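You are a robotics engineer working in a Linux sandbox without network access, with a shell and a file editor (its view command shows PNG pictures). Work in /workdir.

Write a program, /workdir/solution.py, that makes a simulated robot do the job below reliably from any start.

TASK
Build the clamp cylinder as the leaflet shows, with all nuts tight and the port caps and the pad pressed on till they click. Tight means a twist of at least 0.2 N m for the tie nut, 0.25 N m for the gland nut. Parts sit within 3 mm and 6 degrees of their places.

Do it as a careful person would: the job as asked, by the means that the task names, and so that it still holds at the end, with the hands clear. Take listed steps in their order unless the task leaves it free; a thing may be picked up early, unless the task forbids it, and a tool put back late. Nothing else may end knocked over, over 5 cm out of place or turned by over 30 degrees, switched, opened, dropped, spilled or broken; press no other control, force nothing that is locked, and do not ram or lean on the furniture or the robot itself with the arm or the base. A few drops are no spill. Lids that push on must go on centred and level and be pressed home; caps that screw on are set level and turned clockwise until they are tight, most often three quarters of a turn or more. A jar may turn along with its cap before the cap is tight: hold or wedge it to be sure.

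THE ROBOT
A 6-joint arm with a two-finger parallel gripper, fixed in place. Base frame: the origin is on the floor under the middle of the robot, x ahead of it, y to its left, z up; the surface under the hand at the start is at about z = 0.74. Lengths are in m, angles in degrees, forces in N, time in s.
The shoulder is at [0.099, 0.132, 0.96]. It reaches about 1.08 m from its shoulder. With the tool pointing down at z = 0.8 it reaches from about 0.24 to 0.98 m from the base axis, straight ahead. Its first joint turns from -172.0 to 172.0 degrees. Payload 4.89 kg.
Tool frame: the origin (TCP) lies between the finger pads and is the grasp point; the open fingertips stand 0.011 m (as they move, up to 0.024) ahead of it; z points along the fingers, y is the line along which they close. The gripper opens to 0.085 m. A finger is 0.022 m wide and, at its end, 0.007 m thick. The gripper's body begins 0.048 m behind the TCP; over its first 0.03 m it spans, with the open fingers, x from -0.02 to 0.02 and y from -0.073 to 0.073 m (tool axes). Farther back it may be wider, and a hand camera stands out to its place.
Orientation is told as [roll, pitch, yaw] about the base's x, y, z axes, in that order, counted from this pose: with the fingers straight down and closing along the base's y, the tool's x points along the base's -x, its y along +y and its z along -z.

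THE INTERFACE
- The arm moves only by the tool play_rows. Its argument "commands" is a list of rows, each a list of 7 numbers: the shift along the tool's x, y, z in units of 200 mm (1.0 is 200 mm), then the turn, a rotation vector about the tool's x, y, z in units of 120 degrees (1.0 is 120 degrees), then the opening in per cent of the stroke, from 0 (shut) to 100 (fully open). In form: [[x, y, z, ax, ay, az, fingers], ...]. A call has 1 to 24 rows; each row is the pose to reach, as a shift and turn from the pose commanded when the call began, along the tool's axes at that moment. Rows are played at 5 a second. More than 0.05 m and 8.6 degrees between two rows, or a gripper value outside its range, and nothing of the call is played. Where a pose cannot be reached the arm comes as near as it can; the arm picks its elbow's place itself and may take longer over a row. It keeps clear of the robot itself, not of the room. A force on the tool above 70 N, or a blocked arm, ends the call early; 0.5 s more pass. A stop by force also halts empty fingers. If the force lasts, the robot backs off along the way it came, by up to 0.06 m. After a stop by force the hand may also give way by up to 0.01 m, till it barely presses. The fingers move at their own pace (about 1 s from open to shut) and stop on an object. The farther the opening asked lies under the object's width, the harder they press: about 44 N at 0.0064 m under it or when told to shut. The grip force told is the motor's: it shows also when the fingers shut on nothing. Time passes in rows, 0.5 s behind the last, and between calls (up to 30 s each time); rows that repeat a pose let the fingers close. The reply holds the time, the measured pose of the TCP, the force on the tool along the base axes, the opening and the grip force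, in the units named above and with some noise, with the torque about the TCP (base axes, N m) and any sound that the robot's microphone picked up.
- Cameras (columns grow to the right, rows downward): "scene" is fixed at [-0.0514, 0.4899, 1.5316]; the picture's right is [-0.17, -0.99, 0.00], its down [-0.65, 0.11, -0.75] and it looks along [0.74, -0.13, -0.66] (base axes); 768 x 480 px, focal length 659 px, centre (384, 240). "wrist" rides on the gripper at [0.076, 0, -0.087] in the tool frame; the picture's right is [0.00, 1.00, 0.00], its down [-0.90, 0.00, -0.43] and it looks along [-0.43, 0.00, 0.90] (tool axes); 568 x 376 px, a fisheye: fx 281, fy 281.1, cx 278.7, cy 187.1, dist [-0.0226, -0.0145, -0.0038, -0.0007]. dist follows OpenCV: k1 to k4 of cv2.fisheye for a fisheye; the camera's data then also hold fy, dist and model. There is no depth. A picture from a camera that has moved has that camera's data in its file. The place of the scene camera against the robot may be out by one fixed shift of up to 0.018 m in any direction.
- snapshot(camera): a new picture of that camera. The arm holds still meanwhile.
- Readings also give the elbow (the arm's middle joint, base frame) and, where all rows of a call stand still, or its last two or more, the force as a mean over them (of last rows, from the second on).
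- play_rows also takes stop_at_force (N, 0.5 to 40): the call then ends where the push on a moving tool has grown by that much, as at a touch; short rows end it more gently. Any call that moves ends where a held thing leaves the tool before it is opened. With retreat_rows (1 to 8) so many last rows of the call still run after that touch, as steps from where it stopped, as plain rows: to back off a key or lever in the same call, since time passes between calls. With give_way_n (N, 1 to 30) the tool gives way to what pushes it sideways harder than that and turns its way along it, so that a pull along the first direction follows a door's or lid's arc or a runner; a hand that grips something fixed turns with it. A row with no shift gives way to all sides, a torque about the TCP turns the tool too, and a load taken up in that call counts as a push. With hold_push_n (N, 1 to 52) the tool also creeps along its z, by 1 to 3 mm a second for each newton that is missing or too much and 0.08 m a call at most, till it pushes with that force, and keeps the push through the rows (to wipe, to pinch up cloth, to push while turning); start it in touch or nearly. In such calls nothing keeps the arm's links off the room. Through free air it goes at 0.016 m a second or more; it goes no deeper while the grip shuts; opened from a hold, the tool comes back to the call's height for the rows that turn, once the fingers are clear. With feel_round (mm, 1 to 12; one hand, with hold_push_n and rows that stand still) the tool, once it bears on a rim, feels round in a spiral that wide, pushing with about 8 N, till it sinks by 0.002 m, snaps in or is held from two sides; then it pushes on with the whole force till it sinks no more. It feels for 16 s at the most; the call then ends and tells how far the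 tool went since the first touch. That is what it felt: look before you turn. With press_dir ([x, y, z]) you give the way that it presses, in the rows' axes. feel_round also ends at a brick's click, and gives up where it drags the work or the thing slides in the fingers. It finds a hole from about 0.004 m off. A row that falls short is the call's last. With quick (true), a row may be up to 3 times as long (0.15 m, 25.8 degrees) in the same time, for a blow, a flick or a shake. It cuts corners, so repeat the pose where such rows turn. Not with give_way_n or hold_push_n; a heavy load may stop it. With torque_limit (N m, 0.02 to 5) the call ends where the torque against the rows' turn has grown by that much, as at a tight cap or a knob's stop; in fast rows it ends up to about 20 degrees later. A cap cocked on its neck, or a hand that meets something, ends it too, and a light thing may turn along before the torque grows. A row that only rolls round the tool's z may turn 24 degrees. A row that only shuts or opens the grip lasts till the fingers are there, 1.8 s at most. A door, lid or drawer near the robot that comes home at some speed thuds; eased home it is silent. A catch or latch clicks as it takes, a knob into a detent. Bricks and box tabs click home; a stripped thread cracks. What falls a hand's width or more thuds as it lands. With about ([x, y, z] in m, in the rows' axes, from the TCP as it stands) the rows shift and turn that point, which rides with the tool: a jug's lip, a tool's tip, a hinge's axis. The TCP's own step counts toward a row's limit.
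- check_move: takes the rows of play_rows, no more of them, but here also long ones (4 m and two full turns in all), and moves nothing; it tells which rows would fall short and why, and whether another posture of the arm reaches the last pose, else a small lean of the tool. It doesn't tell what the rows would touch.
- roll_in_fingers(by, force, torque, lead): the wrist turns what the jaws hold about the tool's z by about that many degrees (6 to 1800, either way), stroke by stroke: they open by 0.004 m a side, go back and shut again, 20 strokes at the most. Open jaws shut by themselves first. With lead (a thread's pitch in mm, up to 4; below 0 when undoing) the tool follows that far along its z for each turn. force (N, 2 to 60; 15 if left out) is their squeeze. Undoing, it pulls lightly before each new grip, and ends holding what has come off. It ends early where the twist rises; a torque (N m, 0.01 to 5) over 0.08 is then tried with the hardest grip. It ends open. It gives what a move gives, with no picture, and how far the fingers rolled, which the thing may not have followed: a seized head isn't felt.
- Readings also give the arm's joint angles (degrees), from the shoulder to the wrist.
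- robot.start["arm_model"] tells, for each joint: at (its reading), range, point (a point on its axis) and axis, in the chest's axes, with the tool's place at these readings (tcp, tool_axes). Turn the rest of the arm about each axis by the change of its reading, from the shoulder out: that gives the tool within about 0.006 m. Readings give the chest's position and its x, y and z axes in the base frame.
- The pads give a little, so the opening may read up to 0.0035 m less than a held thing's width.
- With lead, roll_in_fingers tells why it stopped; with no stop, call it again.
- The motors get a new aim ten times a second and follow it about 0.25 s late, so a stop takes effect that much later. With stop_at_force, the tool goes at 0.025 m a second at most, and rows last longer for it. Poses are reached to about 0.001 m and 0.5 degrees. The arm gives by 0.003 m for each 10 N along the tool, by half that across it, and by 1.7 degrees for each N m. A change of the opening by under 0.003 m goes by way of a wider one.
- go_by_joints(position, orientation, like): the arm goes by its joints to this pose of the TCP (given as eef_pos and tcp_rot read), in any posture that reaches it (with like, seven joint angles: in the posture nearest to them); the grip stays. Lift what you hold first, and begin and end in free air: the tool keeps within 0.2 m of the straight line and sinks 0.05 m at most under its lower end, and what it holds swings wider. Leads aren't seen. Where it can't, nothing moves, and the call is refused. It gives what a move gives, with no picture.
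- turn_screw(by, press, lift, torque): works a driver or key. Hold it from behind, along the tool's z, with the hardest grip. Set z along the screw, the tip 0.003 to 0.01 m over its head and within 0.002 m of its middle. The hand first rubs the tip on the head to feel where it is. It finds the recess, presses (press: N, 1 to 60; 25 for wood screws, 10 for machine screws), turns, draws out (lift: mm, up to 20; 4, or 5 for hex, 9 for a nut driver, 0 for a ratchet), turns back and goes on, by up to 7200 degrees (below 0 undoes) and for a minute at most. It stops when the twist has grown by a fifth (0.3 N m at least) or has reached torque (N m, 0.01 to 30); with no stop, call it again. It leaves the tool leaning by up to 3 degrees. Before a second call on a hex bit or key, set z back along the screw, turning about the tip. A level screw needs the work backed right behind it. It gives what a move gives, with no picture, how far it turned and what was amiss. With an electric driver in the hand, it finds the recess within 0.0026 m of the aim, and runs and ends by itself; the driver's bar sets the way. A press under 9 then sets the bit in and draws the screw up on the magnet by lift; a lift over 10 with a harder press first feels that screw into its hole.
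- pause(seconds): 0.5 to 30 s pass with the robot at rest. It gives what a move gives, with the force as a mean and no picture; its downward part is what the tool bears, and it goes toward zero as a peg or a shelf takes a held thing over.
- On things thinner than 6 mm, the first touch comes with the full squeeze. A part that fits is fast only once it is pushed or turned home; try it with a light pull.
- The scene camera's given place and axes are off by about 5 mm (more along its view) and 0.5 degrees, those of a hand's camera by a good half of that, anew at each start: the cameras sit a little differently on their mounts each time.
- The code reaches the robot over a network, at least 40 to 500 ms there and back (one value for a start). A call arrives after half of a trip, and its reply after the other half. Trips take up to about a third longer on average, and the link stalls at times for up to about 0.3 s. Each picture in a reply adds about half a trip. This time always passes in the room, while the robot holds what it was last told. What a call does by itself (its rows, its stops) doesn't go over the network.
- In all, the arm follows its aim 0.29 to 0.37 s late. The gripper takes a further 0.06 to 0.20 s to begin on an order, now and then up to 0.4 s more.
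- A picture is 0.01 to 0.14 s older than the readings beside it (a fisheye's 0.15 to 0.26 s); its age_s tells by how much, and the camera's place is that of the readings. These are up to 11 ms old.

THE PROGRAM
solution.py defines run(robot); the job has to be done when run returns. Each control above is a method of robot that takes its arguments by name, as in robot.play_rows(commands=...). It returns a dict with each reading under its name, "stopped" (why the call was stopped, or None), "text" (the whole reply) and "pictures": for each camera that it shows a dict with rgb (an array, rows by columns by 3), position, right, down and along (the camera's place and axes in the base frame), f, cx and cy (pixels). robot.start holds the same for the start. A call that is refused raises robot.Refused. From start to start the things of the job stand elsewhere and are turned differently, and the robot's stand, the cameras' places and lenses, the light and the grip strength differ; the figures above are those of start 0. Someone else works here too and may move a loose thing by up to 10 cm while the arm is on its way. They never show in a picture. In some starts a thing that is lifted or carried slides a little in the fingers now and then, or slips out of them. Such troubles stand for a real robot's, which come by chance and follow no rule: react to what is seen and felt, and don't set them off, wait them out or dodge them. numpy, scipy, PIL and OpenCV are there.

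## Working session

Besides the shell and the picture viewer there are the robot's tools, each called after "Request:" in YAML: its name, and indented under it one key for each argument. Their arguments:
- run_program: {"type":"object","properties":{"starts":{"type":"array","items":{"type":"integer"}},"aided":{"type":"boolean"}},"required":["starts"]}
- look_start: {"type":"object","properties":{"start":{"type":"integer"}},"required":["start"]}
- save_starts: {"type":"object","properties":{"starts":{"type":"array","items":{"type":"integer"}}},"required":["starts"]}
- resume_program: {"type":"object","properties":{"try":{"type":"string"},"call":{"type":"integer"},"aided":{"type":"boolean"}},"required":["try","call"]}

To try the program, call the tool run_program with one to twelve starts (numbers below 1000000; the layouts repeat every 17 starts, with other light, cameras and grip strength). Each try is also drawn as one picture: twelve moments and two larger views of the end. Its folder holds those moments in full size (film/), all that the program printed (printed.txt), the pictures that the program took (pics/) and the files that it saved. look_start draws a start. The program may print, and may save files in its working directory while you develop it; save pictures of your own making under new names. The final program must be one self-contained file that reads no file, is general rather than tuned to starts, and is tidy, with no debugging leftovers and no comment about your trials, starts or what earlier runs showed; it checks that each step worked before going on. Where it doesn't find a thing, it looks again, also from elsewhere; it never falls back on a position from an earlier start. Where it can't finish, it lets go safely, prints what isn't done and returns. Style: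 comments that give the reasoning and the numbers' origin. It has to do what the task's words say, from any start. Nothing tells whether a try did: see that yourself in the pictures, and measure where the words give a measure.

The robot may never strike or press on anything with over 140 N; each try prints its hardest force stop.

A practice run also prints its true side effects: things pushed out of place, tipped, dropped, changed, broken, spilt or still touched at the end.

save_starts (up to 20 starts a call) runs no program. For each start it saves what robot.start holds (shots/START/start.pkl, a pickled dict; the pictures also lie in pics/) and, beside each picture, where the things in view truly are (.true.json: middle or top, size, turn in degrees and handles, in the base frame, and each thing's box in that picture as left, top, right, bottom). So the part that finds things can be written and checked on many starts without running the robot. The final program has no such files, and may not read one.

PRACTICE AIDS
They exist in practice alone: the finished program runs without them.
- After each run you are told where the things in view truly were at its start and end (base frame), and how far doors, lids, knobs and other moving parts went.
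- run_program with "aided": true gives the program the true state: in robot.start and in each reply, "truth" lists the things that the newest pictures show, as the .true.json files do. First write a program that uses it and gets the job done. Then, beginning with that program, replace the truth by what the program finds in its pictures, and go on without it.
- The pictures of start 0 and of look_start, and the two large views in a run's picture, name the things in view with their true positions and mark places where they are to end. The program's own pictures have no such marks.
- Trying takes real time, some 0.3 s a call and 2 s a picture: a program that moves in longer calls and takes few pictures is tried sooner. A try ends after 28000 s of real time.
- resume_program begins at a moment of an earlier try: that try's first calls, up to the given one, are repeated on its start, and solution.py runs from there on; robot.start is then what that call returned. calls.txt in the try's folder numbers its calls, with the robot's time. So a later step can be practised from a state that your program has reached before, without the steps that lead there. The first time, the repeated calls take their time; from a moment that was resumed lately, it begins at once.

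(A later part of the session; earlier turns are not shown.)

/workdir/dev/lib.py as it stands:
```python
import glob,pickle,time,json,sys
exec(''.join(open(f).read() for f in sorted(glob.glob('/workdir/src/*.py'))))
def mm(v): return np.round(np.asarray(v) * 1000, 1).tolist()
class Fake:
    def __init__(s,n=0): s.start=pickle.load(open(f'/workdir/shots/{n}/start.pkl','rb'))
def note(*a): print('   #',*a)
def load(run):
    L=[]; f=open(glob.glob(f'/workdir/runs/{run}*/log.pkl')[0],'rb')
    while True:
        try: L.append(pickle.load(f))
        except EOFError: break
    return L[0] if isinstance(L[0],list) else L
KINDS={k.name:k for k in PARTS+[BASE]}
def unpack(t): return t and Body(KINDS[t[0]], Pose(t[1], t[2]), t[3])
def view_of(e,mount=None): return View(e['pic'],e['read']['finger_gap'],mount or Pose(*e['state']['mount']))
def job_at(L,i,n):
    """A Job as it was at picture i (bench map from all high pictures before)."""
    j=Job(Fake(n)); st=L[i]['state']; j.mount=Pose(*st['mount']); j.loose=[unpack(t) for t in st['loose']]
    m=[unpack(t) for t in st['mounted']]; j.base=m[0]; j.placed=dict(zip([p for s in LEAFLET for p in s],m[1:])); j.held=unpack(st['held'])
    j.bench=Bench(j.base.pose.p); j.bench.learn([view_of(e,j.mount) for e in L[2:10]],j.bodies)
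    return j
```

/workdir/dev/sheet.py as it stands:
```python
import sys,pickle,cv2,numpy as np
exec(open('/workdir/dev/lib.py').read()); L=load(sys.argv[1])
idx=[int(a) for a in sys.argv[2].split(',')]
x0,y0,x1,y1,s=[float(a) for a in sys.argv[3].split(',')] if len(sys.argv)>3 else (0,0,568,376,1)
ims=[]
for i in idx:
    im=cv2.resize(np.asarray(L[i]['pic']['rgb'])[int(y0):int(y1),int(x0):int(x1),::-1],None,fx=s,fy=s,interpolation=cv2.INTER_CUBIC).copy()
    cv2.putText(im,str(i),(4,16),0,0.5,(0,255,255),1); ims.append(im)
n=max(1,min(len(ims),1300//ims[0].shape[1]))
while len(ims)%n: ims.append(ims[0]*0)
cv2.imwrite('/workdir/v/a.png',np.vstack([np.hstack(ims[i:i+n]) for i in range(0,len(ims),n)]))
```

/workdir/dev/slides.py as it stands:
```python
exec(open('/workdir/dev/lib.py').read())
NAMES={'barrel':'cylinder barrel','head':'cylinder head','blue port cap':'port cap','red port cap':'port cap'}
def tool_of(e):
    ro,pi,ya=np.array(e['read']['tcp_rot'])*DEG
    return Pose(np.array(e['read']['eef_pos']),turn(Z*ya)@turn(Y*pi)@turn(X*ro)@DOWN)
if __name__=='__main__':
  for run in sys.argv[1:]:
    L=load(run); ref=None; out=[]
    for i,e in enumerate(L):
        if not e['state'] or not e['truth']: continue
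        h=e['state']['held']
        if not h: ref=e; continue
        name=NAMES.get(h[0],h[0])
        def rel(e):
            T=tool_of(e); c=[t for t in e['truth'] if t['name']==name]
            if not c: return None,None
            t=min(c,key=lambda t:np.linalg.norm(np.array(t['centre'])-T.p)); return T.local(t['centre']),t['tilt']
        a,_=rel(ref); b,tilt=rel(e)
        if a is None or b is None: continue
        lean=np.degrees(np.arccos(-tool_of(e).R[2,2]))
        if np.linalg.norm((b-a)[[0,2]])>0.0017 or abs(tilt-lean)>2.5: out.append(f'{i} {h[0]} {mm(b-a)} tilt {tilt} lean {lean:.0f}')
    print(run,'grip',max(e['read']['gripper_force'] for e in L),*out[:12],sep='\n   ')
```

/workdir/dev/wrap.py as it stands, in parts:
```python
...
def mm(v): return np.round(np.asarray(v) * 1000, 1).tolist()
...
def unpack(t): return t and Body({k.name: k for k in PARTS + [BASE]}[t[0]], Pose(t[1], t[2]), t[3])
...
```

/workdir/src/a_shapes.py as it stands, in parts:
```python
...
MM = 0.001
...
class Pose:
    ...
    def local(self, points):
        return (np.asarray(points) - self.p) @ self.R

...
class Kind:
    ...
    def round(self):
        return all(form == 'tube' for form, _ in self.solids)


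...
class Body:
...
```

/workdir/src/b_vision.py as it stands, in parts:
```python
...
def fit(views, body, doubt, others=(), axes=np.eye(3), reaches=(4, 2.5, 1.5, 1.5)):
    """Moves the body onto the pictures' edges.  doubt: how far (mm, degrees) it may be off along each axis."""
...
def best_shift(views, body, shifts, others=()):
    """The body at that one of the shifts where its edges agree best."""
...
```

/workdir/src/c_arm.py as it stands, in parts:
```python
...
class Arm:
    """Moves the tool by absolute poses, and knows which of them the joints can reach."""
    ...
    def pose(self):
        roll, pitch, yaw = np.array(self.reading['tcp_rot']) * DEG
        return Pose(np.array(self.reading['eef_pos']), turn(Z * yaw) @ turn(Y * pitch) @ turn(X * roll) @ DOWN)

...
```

View /workdir/v/b.png

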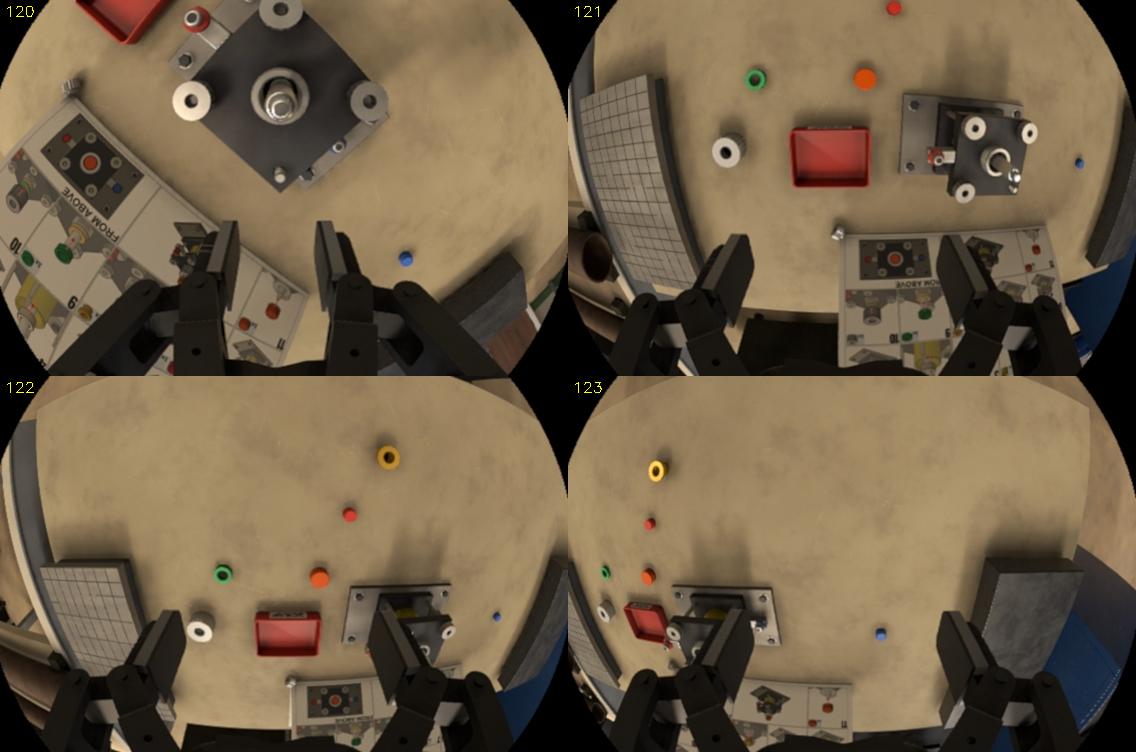

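View /workdir/v/a.png

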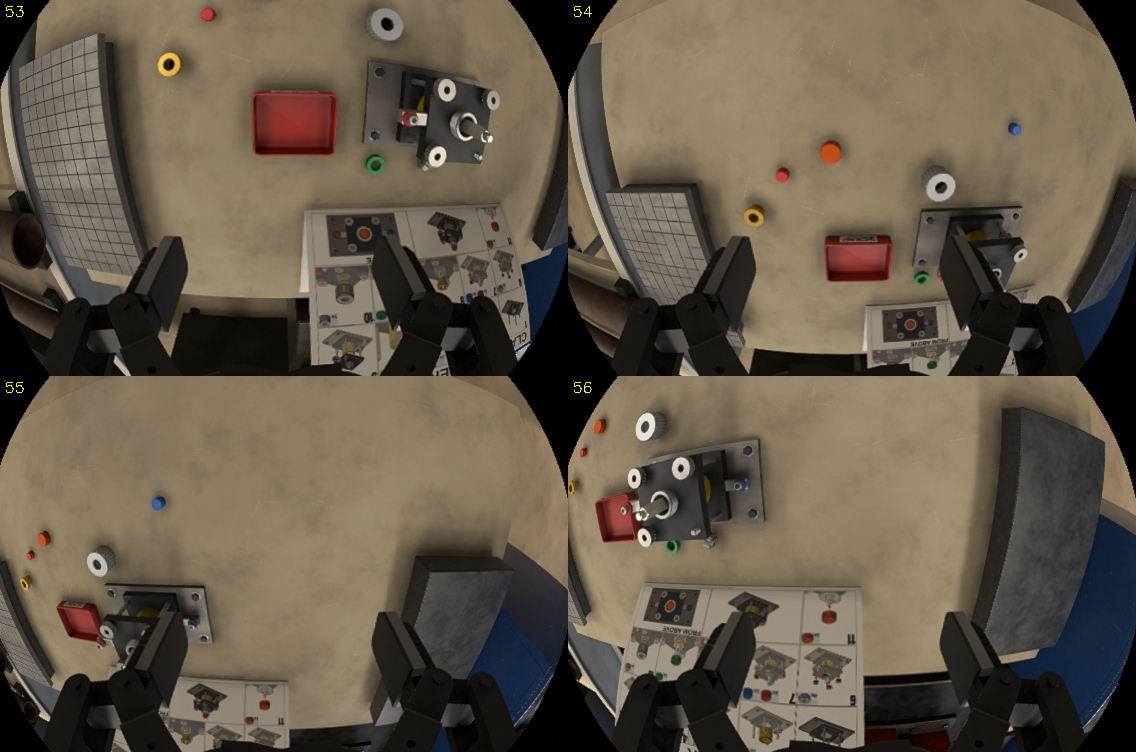

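```bash
cd /workdir && cat > dev/inhand.py <<'EOF'
exec(open('/workdir/dev/slides.py').read().split("if __name__")[0])
rows=[]
for run in sys.argv[1:]:
    L=load(run); ref=None
    for i,e in enumerate(L):
        if not e['state'] or not e['truth']: continue
        h=e['state']['held']
        if not h: ref=e; continue
        name=NAMES.get(h[0],h[0])
        def rel(e):
            T=tool_of(e); c=[t for t in e['truth'] if t['name']==name]
            if not c: return None,None
            t=min(c,key=lambda t:np.linalg.norm(np.array(t['centre'])-T.p)); return T.local(t['centre']),t['tilt']
        a,_=rel(ref); b,tilt=rel(e)
        if a is None or b is None: continue
        T=tool_of(e); held=unpack(h); part=Body(held.kind,T@held.pose); v=[view_of(e)]
        others=[unpack(t) for t in e['state']['mounted']]; ax=T.R
        near=best_shift(v,part,np.arange(-12,12.5)[:,None]*MM*ax[:,0],others); sx=fit(v,near,(2,1,0,0,0,3),others,ax)
        near=best_shift(v,part,np.arange(-4,16.5)[:,None]*MM*ax[:,2],others); sz=fit(v,near,(0.5,1,4,0,0,3),others,ax)
        print(run[-7:],i,h[0],'true',mm(b-a),tilt,'| x',mm((sx.pose.p-part.pose.p)@ax)[:2],round(sx.score,2),'| z',mm((sz.pose.p-part.pose.p)@ax),round(sz.score,2))
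EOF
python3 dev/inhand.py 015_start4 015_start6 015_start15 015_start10 015_start8 015_start12 014_start8 014_start7
```

```text
_start4 12 barrel true [-0.2, -1.3, 4.4] 0 | x [2.2, 1.1] 0.46 | z [0.1, 0.3, 4.3] 0.66
_start4 20 barrel true [0.3, 1.3, 0.3] 0 | x [-0.4, 0.1] 0.67 | z [-0.0, 0.2, -0.4] 0.67
_start4 24 piston rod true [1.3, 0.3, 5.8] 1 | x [2.5, 0.2] 0.5 | z [0.2, 0.3, 6.5] 0.57
_start4 32 piston rod true [0.4, 1.9, -0.2] 1 | x [-0.5, 0.1] 0.57 | z [-0.2, 0.1, -0.6] 0.58
_start4 36 stop ring true [0.4, 1.5, 0.3] 0 | x [0.2, 0.5] 0.62 | z [0.1, 0.5, 0.1] 0.62
_start4 40 head true [-0.6, 0.7, 0.5] 0 | x [-1.3, 0.4] 0.58 | z [-1.1, 0.4, -0.1] 0.58
_start4 50 tie nut true [-0.3, 0.7, 0.2] 0 | x [-1.0, 0.3] 0.51 | z [-0.1, 0.3, -1.1] 0.51
_start4 51 tie nut true [3.9, 0.5, 0.9] 2 | x [3.0, -0.0] 0.47 | z [0.2, 0.1, 3.7] 0.43
_start4 59 tie nut true [0.6, -0.5, 1.0] 0 | x [-1.1, 0.2] 0.5 | z [-0.1, 0.2, -1.2] 0.47
_start4 63 tie nut true [-0.3, 0.2, 0.4] 0 | x [0.0, 0.5] 0.52 | z [0.1, 0.5, -0.1] 0.52
_start4 67 tie nut true [-0.2, -0.1, 0.6] 0 | x [-0.1, -0.7] 0.41 | z [0.0, -0.7, -0.2] 0.41
_start4 89 tie nut true [0.9, 0.7, -0.9] 180 | x [-4.8, -0.6] 0.2 | z [-0.0, -0.5, 0.3] 0.16
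_start4 104 tie nut true [-0.1, 1.0, -0.8] 180 | x [-2.0, -0.3] 0.2 | z [0.0, -0.2, -2.5] 0.17
_start4 112 tie nut true [0.6, 0.6, -0.2] 180 | x [1.0, -0.4] 0.14 | z [0.0, -0.3, 1.2] 0.14
_start6 12 barrel true [-0.4, -0.4, -0.4] 0 | x [0.4, -0.6] 0.64 | z [0.7, -0.5, -0.6] 0.64
_start6 16 piston rod true [-0.8, 0.0, 0.3] 0 | x [-0.1, -0.6] 0.61 | z [-0.1, -0.6, 0.0] 0.61
_start6 27 stop ring true [0.4, 0.6, -0.0] 0 | x [0.2, -0.3] 0.51 | z [0.1, -0.3, 0.1] 0.51
_start6 31 head true [-0.3, -1.0, 0.2] 0 | x [0.4, 0.3] 0.57 | z [0.4, 0.3, 0.2] 0.58
_start6 35 tie nut true [-0.2, -0.3, 0.5] 0 | x [0.3, -0.4] 0.45 | z [0.1, -0.4, 0.2] 0.45
_start6 46 tie nut true [0.2, 0.7, 1.0] 0 | x [0.8, -0.1] 0.42 | z [0.1, -0.1, 0.8] 0.42
_start6 57 tie nut true [0.2, -0.4, 0.7] 0 | x [1.3, 0.2] 0.32 | z [0.2, 0.2, 1.3] 0.33
start15 19 barrel true [-0.2, -0.7, -0.3] 0 | x [-0.0, -0.5] 0.65 | z [0.4, -0.5, -0.6] 0.66
start15 23 piston rod true [-0.4, -0.3, -0.5] 0 | x [0.4, -0.2] 0.62 | z [0.2, -0.2, 0.3] 0.61
start15 27 stop ring true [-0.1, -0.1, 0.7] 0 | x [0.0, -0.1] 0.57 | z [0.1, -0.1, -0.2] 0.56
start15 31 head true [0.3, 1.0, -0.3] 0 | x [-0.0, -0.3] 0.6 | z [0.0, -0.3, -0.2] 0.59
start15 35 tie nut true [-0.3, -0.1, 1.1] 0 | x [0.0, -0.1] 0.45 | z [0.1, -0.1, -0.1] 0.46
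start15 39 tie nut true [-0.2, 1.0, 0.8] 0 | x [-0.5, -0.1] 0.52 | z [-0.0, -0.1, -0.7] 0.5
start15 43 tie nut true [0.2, 0.6, 0.8] 0 | x [0.4, 0.4] 0.37 | z [0.1, 0.4, 0.4] 0.37
start10 12 barrel true [-0.0, 0.7, -0.3] 0 | x [0.2, 0.6] 0.62 | z [0.5, 0.7, -0.5] 0.63
start10 16 piston rod true [-0.4, 0.2, -0.7] 1 | x [0.4, 0.2] 0.57 | z [0.2, 0.2, 0.3] 0.57
start10 20 stop ring true [0.7, 0.1, -0.0] 0 | x [0.2, 0.2] 0.55 | z [0.2, 0.2, -0.2] 0.55
start10 24 head true [-0.3, -0.0, 0.3] 0 | x [-0.2, -0.2] 0.6 | z [-0.2, -0.2, 0.1] 0.6
start10 28 tie nut true [0.7, 1.1, 0.3] 0 | x [-0.2, 0.8] 0.45 | z [-0.0, 0.7, -0.3] 0.45
start10 32 tie nut true [0.6, -1.3, 1.0] 0 | x [-0.0, 0.4] 0.47 | z [0.0, 0.4, -0.1] 0.47
start10 36 tie nut true [0.7, 0.7, 0.7] 0 | x [-0.1, 0.2] 0.34 | z [0.0, 0.2, -0.1] 0.34
start10 40 tie nut true [0.5, 0.3, 0.6] 0 | x [-0.3, -0.1] 0.39 | z [-0.1, -0.1, -0.3] 0.39
_start8 12 barrel true [-0.4, -0.2, 2.1] 0 | x [1.1, 0.3] 0.55 | z [0.3, 0.3, 1.8] 0.67
_start8 16 piston rod true [-0.8, -0.4, -0.4] 0 | x [-0.3, 0.4] 0.62 | z [-0.3, 0.4, 0.0] 0.62
_start8 20 stop ring true [-0.3, 1.2, -0.2] 1 | x [0.0, 0.6] 0.51 | z [0.1, 0.6, -0.1] 0.5
_start8 24 head true [-0.2, 0.9, -0.1] 0 | x [-0.9, 0.4] 0.6 | z [-1.0, 0.4, 0.3] 0.61
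_start8 28 tie nut true [-0.1, -0.2, 0.4] 0 | x [-0.2, 0.6] 0.47 | z [-0.1, 0.6, -0.2] 0.46
_start8 32 tie nut true [0.3, -0.2, 1.2] 0 | x [-0.4, 0.6] 0.45 | z [-0.1, 0.6, -0.5] 0.44
_start8 38 tie nut true [0.1, 0.8, 0.1] 0 | x [-0.5, -0.4] 0.41 | z [-0.1, -0.4, -0.5] 0.4
_start8 44 tie nut true [-0.7, -1.5, 0.4] 0 | x [-0.2, -0.6] 0.36 | z [-0.1, -0.6, -0.3] 0.36
start12 12 barrel true [0.4, -0.5, -0.2] 0 | x [0.3, 0.2] 0.63 | z [0.6, 0.2, -0.6] 0.64
start12 16 piston rod true [-0.1, -0.3, -0.1] 0 | x [-0.1, 0.3] 0.61 | z [-0.2, 0.3, 0.3] 0.59
start12 20 stop ring true [-0.0, 0.5, 0.2] 0 | x [0.1, 0.6] 0.55 | z [0.1, 0.6, -0.0] 0.55
start12 24 head true [-0.0, 0.8, -0.8] 0 | x [-1.2, -0.1] 0.57 | z [-1.0, -0.0, -0.6] 0.57
start12 28 tie nut true [0.5, 0.4, 0.7] 0 | x [-0.4, 0.0] 0.49 | z [-0.0, 0.0, -0.5] 0.49
start12 32 tie nut true [0.7, -0.5, 0.9] 0 | x [-0.5, 0.1] 0.51 | z [-0.0, 0.1, -0.6] 0.5
start12 36 tie nut true [0.1, 0.7, 0.3] 0 | x [-0.6, 0.4] 0.38 | z [-0.0, 0.4, -0.7] 0.37
start12 46 tie nut true [-0.3, 0.1, 0.1] 0 | x [-0.8, 0.3] 0.39 | z [-0.1, 0.2, -0.9] 0.38
_start8 24 barrel true [0.2, 1.0, -0.0] 180 | x [-0.3, 0.7] 0.63 | z [0.3, 0.5, -0.7] 0.63
_start8 28 piston rod true [-0.4, 0.5, -0.9] 1 | x [-0.2, 0.4] 0.63 | z [0.1, 0.3, -1.1] 0.63
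_start8 32 stop ring true [-0.2, 0.7, 0.3] 0 | x [-0.0, 0.4] 0.54 | z [0.0, 0.4, -0.1] 0.54
_start8 36 head true [0.5, 0.2, 0.3] 0 | x [-1.1, 0.2] 0.6 | z [-1.0, 0.2, -0.1] 0.6
_start8 40 tie nut true [-0.1, -0.8, -0.1] 0 | x [-0.5, 0.3] 0.49 | z [-0.1, 0.3, -0.5] 0.49
_start8 51 tie nut true [-0.3, -0.7, 0.9] 0 | x [-0.7, 0.3] 0.42 | z [-0.2, 0.3, -0.8] 0.41
_start8 57 tie nut true [0.7, 1.8, 1.5] 0 | x [-0.0, -0.6] 0.38 | z [0.0, -0.6, -0.1] 0.38
_start8 58 tie nut true [0.9, 1.7, 1.3] 5 | x [-0.2, -0.1] 0.46 | z [0.1, 0.0, -0.5] 0.48
_start8 59 tie nut true [-1.7, 2.2, 1.1] 1 | x [-2.4, -0.1] 0.34 | z [0.0, -0.2, -3.0] 0.36
_start8 65 tie nut true [-0.2, -1.5, 0.4] 0 | x [-0.2, -0.7] 0.39 | z [-0.0, -0.7, -0.2] 0.39
_start8 66 tie nut true [0.2, -1.4, 0.6] 5 | x [-0.0, 0.1] 0.41 | z [0.1, 0.1, -0.1] 0.42
_start8 67 tie nut true [-0.3, -1.2, 0.2] 5 | x [-0.0, 0.1] 0.4 | z [0.0, 0.0, -0.1] 0.4
_start8 68 tie nut true [0.1, -0.7, 0.2] 5 | x [-0.4, 0.2] 0.44 | z [0.0, 0.2, -0.7] 0.45
_start8 69 tie nut true [-0.3, -0.6, 0.3] 4 | x [0.5, 0.0] 0.43 | z [0.1, -0.0, 0.5] 0.42
_start8 70 tie nut true [-0.8, -0.9, 1.0] 4 | x [-0.2, -0.3] 0.45 | z [-0.0, -0.3, -0.3] 0.45
_start8 71 tie nut true [-0.6, -1.0, 0.8] 3 | x [-0.0, -0.1] 0.41 | z [0.0, -0.1, -0.1] 0.41
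_start8 72 tie nut true [-0.2, -1.3, 0.6] 5 | x [-0.0, -0.1] 0.43 | z [-0.0, -0.1, -0.0] 0.43
_start7 12 barrel true [0.2, -0.0, 0.1] 0 | x [0.1, -0.0] 0.64 | z [0.4, 0.0, -0.4] 0.63
_start7 16 piston rod true [-0.0, -0.1, -0.7] 0 | x [0.8, 0.2] 0.6 | z [0.3, 0.1, 1.0] 0.6
_start7 20 stop ring true [0.3, -0.3, 0.0] 0 | x [0.2, -0.0] 0.55 | z [0.1, -0.0, 0.1] 0.55
_start7 24 head true [0.5, 0.6, -0.4] 0 | x [-0.3, 0.3] 0.63 | z [-0.4, 0.3, 0.3] 0.63
_start7 28 tie nut true [-0.2, -1.3, 0.3] 0 | x [0.1, -0.3] 0.46 | z [0.0, -0.3, 0.1] 0.47
_start7 29 tie nut true [-0.1, -1.3, 1.2] 8 | x [0.1, -0.2] 0.57 | z [0.1, -0.2, -0.1] 0.57
_start7 30 tie nut true [-0.3, -1.4, 0.4] 8 | x [-0.3, -0.1] 0.61 | z [0.1, -0.0, -0.6] 0.62
_start7 31 tie nut true [-0.4, -1.1, 0.4] 8 | x [-0.2, 0.1] 0.6 | z [0.1, 0.1, -0.4] 0.6
_start7 32 tie nut true [-1.2, -0.7, 1.1] 8 | x [0.1, -0.0] 0.59 | z [0.2, -0.0, -0.1] 0.59
_start7 33 tie nut true [-0.9, -1.0, 1.0] 8 | x [0.2, -0.1] 0.54 | z [0.2, -0.2, -0.0] 0.53
_start7 34 tie nut true [-1.0, -0.9, 0.7] 7 | x [-0.1, -0.1] 0.58 | z [0.1, -0.0, -0.3] 0.57
_start7 35 tie nut true [-0.9, -0.9, 1.0] 8 | x [-0.1, 0.2] 0.59 | z [0.1, 0.2, -0.3] 0.59
_start7 36 tie nut true [-1.1, -0.7, 0.6] 8 | x [-0.9, 0.8] 0.63 | z [0.1, 0.9, -1.4] 0.64
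_start7 37 tie nut true [-1.1, -0.7, 0.6] 8 | x [12.4, -0.1] 0.04 | z [0.0, -0.2, -1.7] -0.11
```

```bash
cd /workdir && python3 -c "
import pickle
s=pickle.load(open('shots/0/start.pkl','rb')); m=s['arm_model']
for k in m: print(k,m[k])
"; grep -h "foot" runs/015_start10/trace.txt | awk 'NR<40' | cut -c1-170 | sed -n '1,30p'
```

```text
at [-16.32, 7.98, 0.0, 97.67, 105.67, 89.99, -16.33]
range [[-170.0, 170.0], [-95.0, 112.0], [0.0, 0.0], [2.0, 164.0], [-66.0, 273.0], [-170.0, 170.0], [-175.0, 175.0]]
point [[0.06, 0.0, 0.0], [0.0988, 0.1324, 0.0], [0.0988, 0.1324, 0.0], [0.1186, -0.0099, 0.4209], [0.4808, -0.1159, 0.3151], [0.5165, 0.006, 0.3151], [0.6125, -0.0221, 0.2152]]
axis [[0.0, 0.0, 1.0], [0.281, 0.9597, 0.0], [0.0, 0.0, 0.0], [0.281, 0.9597, 0.0], [-0.281, -0.9597, 0.0], [-0.9597, 0.281, -0.0003], [0.0003, 0.0, -1.0]]
slides [False, False, False, False, False, False, False]
tcp [0.6126, -0.0221, 0.0731]
tool_axes [[-1.0, -0.0002, -0.0003], [-0.0002, 1.0, 0.0], [0.0003, 0.0, -1.0]]
27 t80/209 play 4  foot [179.2, -6.4, 127.0] [-0.1, 0.1, 14.9] F [1.1, -0.0, -2.1] T [0.02, -0.02, 0.0] g 57.9 22 
28 t82/212 play 8  foot [0.0, 0.5, 47.5] [-0.1, 0.1, -0.1] F [-0.3, 0.0, -3.4] T [-0.0, -0.03, 0.0] g 57.9 22 
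30 t85/220 play 8  foot [-0.3, -0.3, 35.1] [-0.1, 0.1, -0.1] F [-0.6, 0.5, -2.2] T [0.03, -0.0, -0.01] g 57.9 23 
31 t88/226 play 9 stop_at_f=6 foot [0.2, -0.1, 26.1] [-0.1, 0.1, -0.1] F [-0.2, 0.1, -2.9] T [-0.03, -0.04, -0.01] g 57.9 23 stopped in row 8: FORCE
42 t104/254 play 4  foot [85.2, -109.9, 127.1] [-0.1, 0.2, 14.8] F [0.3, 0.4, -2.9] T [0.02, -0.0, -0.02] g 15.6 22 
43 t107/258 play 7  foot [-0.4, 0.2, 97.2] [-0.3, 0.2, 0.1] F [0.3, -0.9, -2.0] T [-0.01, 0.0, -0.02] g 15.6 23 
45 t109/264 play 8  foot [-0.2, -0.0, 85.2] [-0.3, 0.2, 0.1] F [0.5, 0.4, -3.7] T [0.0, 0.01, -0.05] g 15.6 23 
46 t115/273 play 24 stop_at_f=6 foot [-0.1, -0.2, 38.1] [-0.3, 0.2, 0.1] F [-0.2, -0.6, -2.8] T [0.05, 0.02, 0.0] g 15.6 23 
47 t117/277 play 8 stop_at_f=6 foot [-0.8, -0.0, 32.1] [-0.4, 0.2, 0.1] F [0.2, -0.0, -2.9] T [-0.02, 0.0, -0.01] g 15.6 23 stopped in row 6: FORCE
58 t135/307 play 5  foot [64.3, 168.3, 170.8] [0.2, 0.0, 14.9] F [1.2, -0.6, -0.3] T [-0.02, 0.01, 0.0] g 32.2 23 
59 t137/310 play 6  foot [-0.2, 0.7, 171.9] [0.2, -0.1, 0.2] F [-0.6, 0.0, -0.8] T [-0.01, -0.02, -0.02] g 32.2 23 
61 t140/317 play 8  foot [-0.6, 0.5, 161.3] [0.2, -0.1, 0.2] F [-0.1, -0.6, 0.0] T [-0.01, -0.01, -0.02] g 32.2 23 
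62 t141/319 play 2  foot [0.6, -0.1, 161.2] [0.2, -0.1, 0.2] F [-0.4, -0.1, 0.3] T [0.01, 0.01, 0.02] g 32.2 23 
63 t147/328 play 24 stop_at_f=6 foot [0.1, -0.2, 113.2] [0.2, -0.1, 0.2] F [0.6, 0.2, -1.3] T [-0.01, 0.01, -0.01] g 32.2 23 
64 t150/333 play 14 stop_at_f=6 foot [0.0, -0.0, 87.4] [0.2, -0.1, 0.2] F [-0.3, 0.3, -0.6] T [-0.01, 0.02, 0.0] g 32.2 23 
75 t169/359 play 5  foot [262.3, 221.6, 165.5] [0.1, 0.0, 74.9] F [0.2, -0.2, -4.7] T [-0.02, 0.0, 0.02] g 36.3 23 
76 t172/364 play 14  foot [1.6, -0.5, 116.4] [0.0, 0.2, 150.1] F [1.0, 0.1, -4.5] T [-0.01, -0.01, 0.0] g 36.3 23 
78 t175/371 play 8  foot [-0.1, -0.7, 104.5] [0.0, 0.1, 150.6] F [-0.3, 0.1, -4.8] T [-0.02, -0.01, 0.0] g 36.3 22 
79 t180/376 play 19 stop_at_f=6 foot [0.0, -0.3, 77.0] [0.1, 0.2, 150.6] F [-0.6, -0.1, -3.4] T [0.0, 0.04, 0.0] g 36.3 22 stopped in row 17: FORCE
92 t202/410 play 4  foot [-46.3, 171.5, 120.8] [0.0, 0.1, -0.3] F [0.2, 0.2, -1.6] T [0.0, 0.02, 0.01] g 24.2 23 
93 t204/415 play 5  foot [38.4, 38.7, 120.2] [0.0, -0.2, 14.8] F [-0.2, -0.7, -1.5] T [0.0, 0.01, -0.04] g 24.2 23 
95 t207/425 play 8  foot [39.0, 39.2, 109.2] [0.0, -0.2, 14.8] F [0.2, 0.6, 0.0] T [0.03, -0.02, 0.03] g 24.2 23 
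96 t209/429 play 7 stop_at_f=6 foot [39.2, 39.4, 104.7] [0.0, -0.2, 14.8] F [0.2, -0.3, 1.5] T [-0.04, 0.01, -0.03] g 24.2 23 stopped in row 6: FORCE
97 t210/431 play 2  foot [39.2, 39.4, 104.7] [0.0, -0.2, 14.8] F [0.5, 0.1, 0.1] T [-0.05, -0.02, -0.01] g 24.2 22 
98 t212/433 play 3 stop_at_f=10 foot [39.2, 39.4, 104.7] [0.0, -0.2, 14.8] F [-0.9, 0.6, 4.8] T [0.02, 0.01, -0.02] g 24.2 23 
99 t216/442 play 16 torque_li=0.15 foot [38.4, 38.3, 104.3] [0.2, -0.3, -105.2] F [-1.0, -2.4, 3.9] T [0.09, 0.01, 0.02] g 24.2 24 
100 t217/445 play 2  foot [38.4, 38.2, 104.3] [0.2, -0.3, -105.1] F [0.2, 0.1, 0.7] T [0.01, 0.02, 0.0] g 24.2 23 
101 t218/447 play 9 stop_at_f=4 foot [38.4, 38.2, 104.3] [0.2, -0.3, -105.1] F [0.8, -0.6, -1.1] T [0.07, 0.03, -0.01] g 24.2 22 stopped in row 4: FORCE
102 t220/449 play 2  foot [38.4, 38.2, 104.3] [0.2, -0.3, -105.1] F [0.4, 0.7, 0.6] T [0.05, 0.03, -0.01] g 24.2 23 
146 t332/609 play 4  foot [-352.8, 63.6, 131.3] [-0.1, 0.1, -30.1] F [0.7, -0.1, 0.2] T [0.01, 0.01, -0.01] g 25.5 23 
```

```bash
cd /workdir && tail -4 runs/015_start3/trace.txt | cut -c1-420; tail -4 runs/015_start13/trace.txt | cut -c1-420; cat > dev/near.py <<'EOF'
exec(open('/workdir/dev/lib.py').read())
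for n in range(17):
    T=json.load(open(glob.glob(f'/workdir/shots/{n}/pics/*scene*.true.json')[0]))
    T=T if isinstance(T,list) else T.get('things',T)
    d=sorted((round(float(np.hypot(*t['centre'][:2])),2),t['name']) for t in T)
    a=Arm(Fake(n))
    print(n,d[0],d[-1],np.round(a.shoulder,3),[ (t['name'],round(float(np.hypot(*t['centre'][:2])),2)) for t in T if t['name'] in('cylinder head','piston rod')])
EOF
python3 dev/near.py; grep -h "base \[" runs/015_*/trace.txt | cut -c1-60
```

```text
16 snap 7
17 t36/78 play 11  tcp [137.4, 207.8, 299.2] [0.0, 0.1, 85.9] F [0.2, -0.1, 0.3] T [0.01, -0.03, 0.0] g 85.2 0 out of reach, approached as far as the arm can: row 9 (row 9: the arm would meet the robot's body; short by 0.042 m and 2.0 degrees)
18 snap 8
19 snap 9
16 snap 7
17 t37/79 play 11  tcp [192.3, 206.1, 299.6] [-0.1, -0.2, 88.0] F [0.3, -0.1, -0.2] T [-0.01, 0.01, 0.01] g 85.3 0 out of reach, approached as far as the arm can: row 10 (row 10: the arm would meet the robot's body; short by 0.028 m and 1.0 degrees)
18 snap 8
19 snap 9
0 (0.6, 'stop ring') (0.96, 'clamp pad') [0.06 0.   0.96] [('piston rod', 0.69), ('cylinder head', 0.87)]
1 (0.49, 'gland nut') (0.91, 'tie nut') [ 0.06 -0.    0.96] [('piston rod', 0.6), ('cylinder head', 0.68)]
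2 (0.54, 'tie nut') (0.91, 'stop ring') [ 0.06 -0.    0.96] [('piston rod', 0.84), ('cylinder head', 0.68)]
3 (0.45, 'cylinder head') (0.85, 'gland nut') [0.06 0.   0.96] [('piston rod', 0.46), ('cylinder head', 0.45)]
4 (0.56, 'piston rod') (1.04, 'gland nut') [0.06 0.   0.96] [('piston rod', 0.56), ('cylinder head', 0.73)]
5 (0.54, 'cylinder head') (1.07, 'gland bush') [0.06 0.   0.96] [('piston rod', 0.72), ('cylinder head', 0.54)]
6 (0.51, 'cylinder head') (0.87, 'clamp pad') [ 0.06 -0.    0.96] [('piston rod', 0.86), ('cylinder head', 0.51)]
7 (0.53, 'piston rod') (1.01, 'port cap') [ 0.06 -0.    0.96] [('piston rod', 0.53), ('cylinder head', 0.6)]
8 (0.57, 'cylinder head') (1.01, 'tie nut') [0.06 0.   0.96] [('piston rod', 0.77), ('cylinder head', 0.57)]
9 (0.56, 'cylinder head') (1.05, 'gland bush') [0.06 0.   0.96] [('piston rod', 0.58), ('cylinder head', 0.56)]
10 (0.56, 'clamp pad') (1.05, 'port cap') [0.06 0.   0.96] [('piston rod', 0.93), ('cylinder head', 0.71)]
11 (0.55, 'tie nut') (0.85, 'port cap') [ 0.06 -0.    0.96] [('piston rod', 0.8), ('cylinder head', 0.58)]
12 (0.47, 'cylinder head') (1.03, 'clamp pad') [0.06 0.   0.96] [('piston rod', 0.67), ('cylinder head', 0.47)]
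13 (0.39, 'cylinder barrel') (0.96, 'gland bush') [0.06 0.   0.96] [('piston rod', 0.57), ('cylinder head', 0.49)]
14 (0.53, 'cylinder head') (1.02, 'port cap') [ 0.06 -0.    0.96] [('piston rod', 0.89), ('cylinder head', 0.53)]
15 (0.49, 'cylinder barrel') (0.92, 'gland bush') [ 0.06 -0.    0.96] [('piston rod', 0.76), ('cylinder head', 0.66)]
16 (0.37, 'stop ring') (0.93, 'gland nut') [ 0.06 -0.    0.96] [('piston rod', 0.63), ('cylinder head', 0.64)]
   # base [770.1, 220.5, 739.9] 0.53 0.5 0.52
   # base [330.3, 670.2, 739.7] 0.54 0.48 0.5
   # base [329.8, 619.5, 739.3] 0.57 0.46 0.51
   # base [380.5, 570.3, 739.5] 0.53 0.46 0.48
   # base [480.5, 669.5, 739.4] 0.54 0.5 0.51
   # base [707.1, 310.9, 739.7] 0.56 0.48 0.52
   # base [330.5, 569.5, 739.8] 0.56 0.45 0.5
   # base [429.6, 670.6, 739.8] 0.45 0.46 0.5
   # base [280.9, 719.7, 739.4] 0.53 0.47 0.51
   # base [429.8, 670.2, 739.6] 0.55 0.5 0.53
```

```bash
cd /workdir && cat > dev/near.py <<'EOF'
exec(open('/workdir/dev/lib.py').read())
for run in ('015_start3','015_start13'):
    L=load(run); r=L[8]['read']; print(r['eef_pos'],np.hypot(*r['eef_pos'][:2]),r['tcp_rot'],r['joint angles'],r['elbow'])
    b=unpack(L[8]['state']['mounted'][0]); print(b.pose.p,b.pose.R[:,1])
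EOF
python3 dev/near.py
```

```text
[0.1935, 0.3614, 1.039] 0.4099417153693925 [0.0, 0.1, 85.9] [49.4, -16.5, 0.0, 119.2, 102.7, 90.1, -36.5] [-0.026, -0.0868, 1.368]
[0.33045565 0.56953517 0.73979209] [ 0.00214388 -0.9999977   0.        ]
[0.1869, 0.3654, 1.0391] 0.4104251088810235 [-0.1, -0.2, 88.0] [50.5, -16.5, 0.0, 119.3, 103.0, 89.9, -37.5] [-0.0206, -0.0855, 1.3657]
[0.38050925 0.57026318 0.73948896] [-0.00628667 -0.99998024  0.        ]
```

```bash
cd /workdir && cat dev/meas.py | head -50; python3 dev/sheet.py 015_start4 88,96,103,111 200,130,360,290,2
```

```text
import sys,pickle; sys.path.insert(0,'/workdir/dev')
from vis import *
from base import *
def fit(views,model,par,free,reaches=(5,3,2,1.5,1.5),skip=lambda I:np.zeros(len(I),bool),vmax=290,verbose=True):
    """model(par)->(solids,R,p); par dict in mm / deg, with m0..m5 mount, df,dcx,dcy"""
    f0=[(v.f.copy(),v.c.copy()) for v in views]
    def setp(x):
        for k,a in zip(free,x): par[k]=a
        m=np.array([par.get(f'm{i}',0) for i in range(6)],float); m[:3]*=MM; m[3:]=np.radians(m[3:])
        for v,(f,c) in zip(views,f0): v.set_mount(m); v.f=f+par.get('df',0); v.c=c+[par.get('dcx',0),par.get('dcy',0)]
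        return model(par)
    x=np.array([par.get(k,0) for k in free],float); x0=x.copy()
    for reach in reaches:
        S,R,p=setp(x); obs=[]
        for v in views:
            C=(v.p-p)@R; P,T,I,cn=outline(S,C); ok=~blocked(S,P,C)&~skip(I)
            W=P@R.T+p; uv=v.project(W); t=v.project(W+T@R.T*1e-4)-uv; t/=np.linalg.norm(t,axis=1)[:,None]+1e-12; n=np.c_[-t[:,1],t[:,0]]
            ok&=(uv[:,1]>4)&(uv[:,1]<vmax)&(np.abs(uv[:,0]-280)<250)&~((uv[:,1]>220)&(np.abs(uv[:,0]-280)>85))
            d,g=find_edges(v,uv,n,reach); ok&=g>3
            obs.append((cn,ok,(uv+n*d[:,None])[ok],n[ok],np.minimum(g[ok]/15,1),I[ok]))
        def res(x,raw=False):
            S,R,p=setp(x); out=[]
            for v,(cn,ok,e,n,w,I) in zip(views,obs):
                P=outline(S,(v.p-p)@R,cn)[0][ok]; out.append(((v.project(P@R.T+p)-e)*n).sum(1)*(1 if raw else w))
            return out if raw else np.concatenate(out+[(x-x0)*.02])
        r0=res(x); J=np.stack([(res(x+e*.01)-r0)/.01 for e in np.eye(len(x))],1); d=np.zeros(len(x))
        for _ in range(15):
            w=1/(1+((r0+J@d)/(reach/4))**2); w[-len(x):]=1; H=J.T@(J*w[:,None]); d=-np.linalg.solve(H,J.T@(w*r0))
        x=x+d
    r=res(x,True); setp(x)
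    if verbose:
        print({k:round(float(a),2) for k,a in zip(free,x)}); print('cost',round(float(np.mean(np.log1p((np.concatenate(r)/.3)**2))),4),'med',[round(float(np.median(np.abs(a))),2) for a in r])
    return obs,r
def overlay(v,model,par,f=3,box=None):
    S,R,p=model(par); C=(v.p-p)@R; P,T,I,cn=outline(S,C); ok=~blocked(S,P,C); uv=v.project(P[ok]@R.T+p)
    im=cv2.resize(v.rgb[:,:,::-1],None,fx=f,fy=f,interpolation=cv2.INTER_CUBIC)
    for q in uv: cv2.circle(im,tuple(np.round(((q+.5)*f-.5)*16).astype(int).tolist()),12,(255,0,255),-1,cv2.LINE_AA,4)
    if box is None: c=(uv.min(0)+uv.max(0))/2; box=(int(c[0]),int(c[1]),150)
    x,y,h=box; x=np.clip(x,h,568-h); y=np.clip(y,h,376-h)
    return im[(y-h)*f:(y+h)*f,(x-h)*f:(x+h)*f][::-1,::-1]
```

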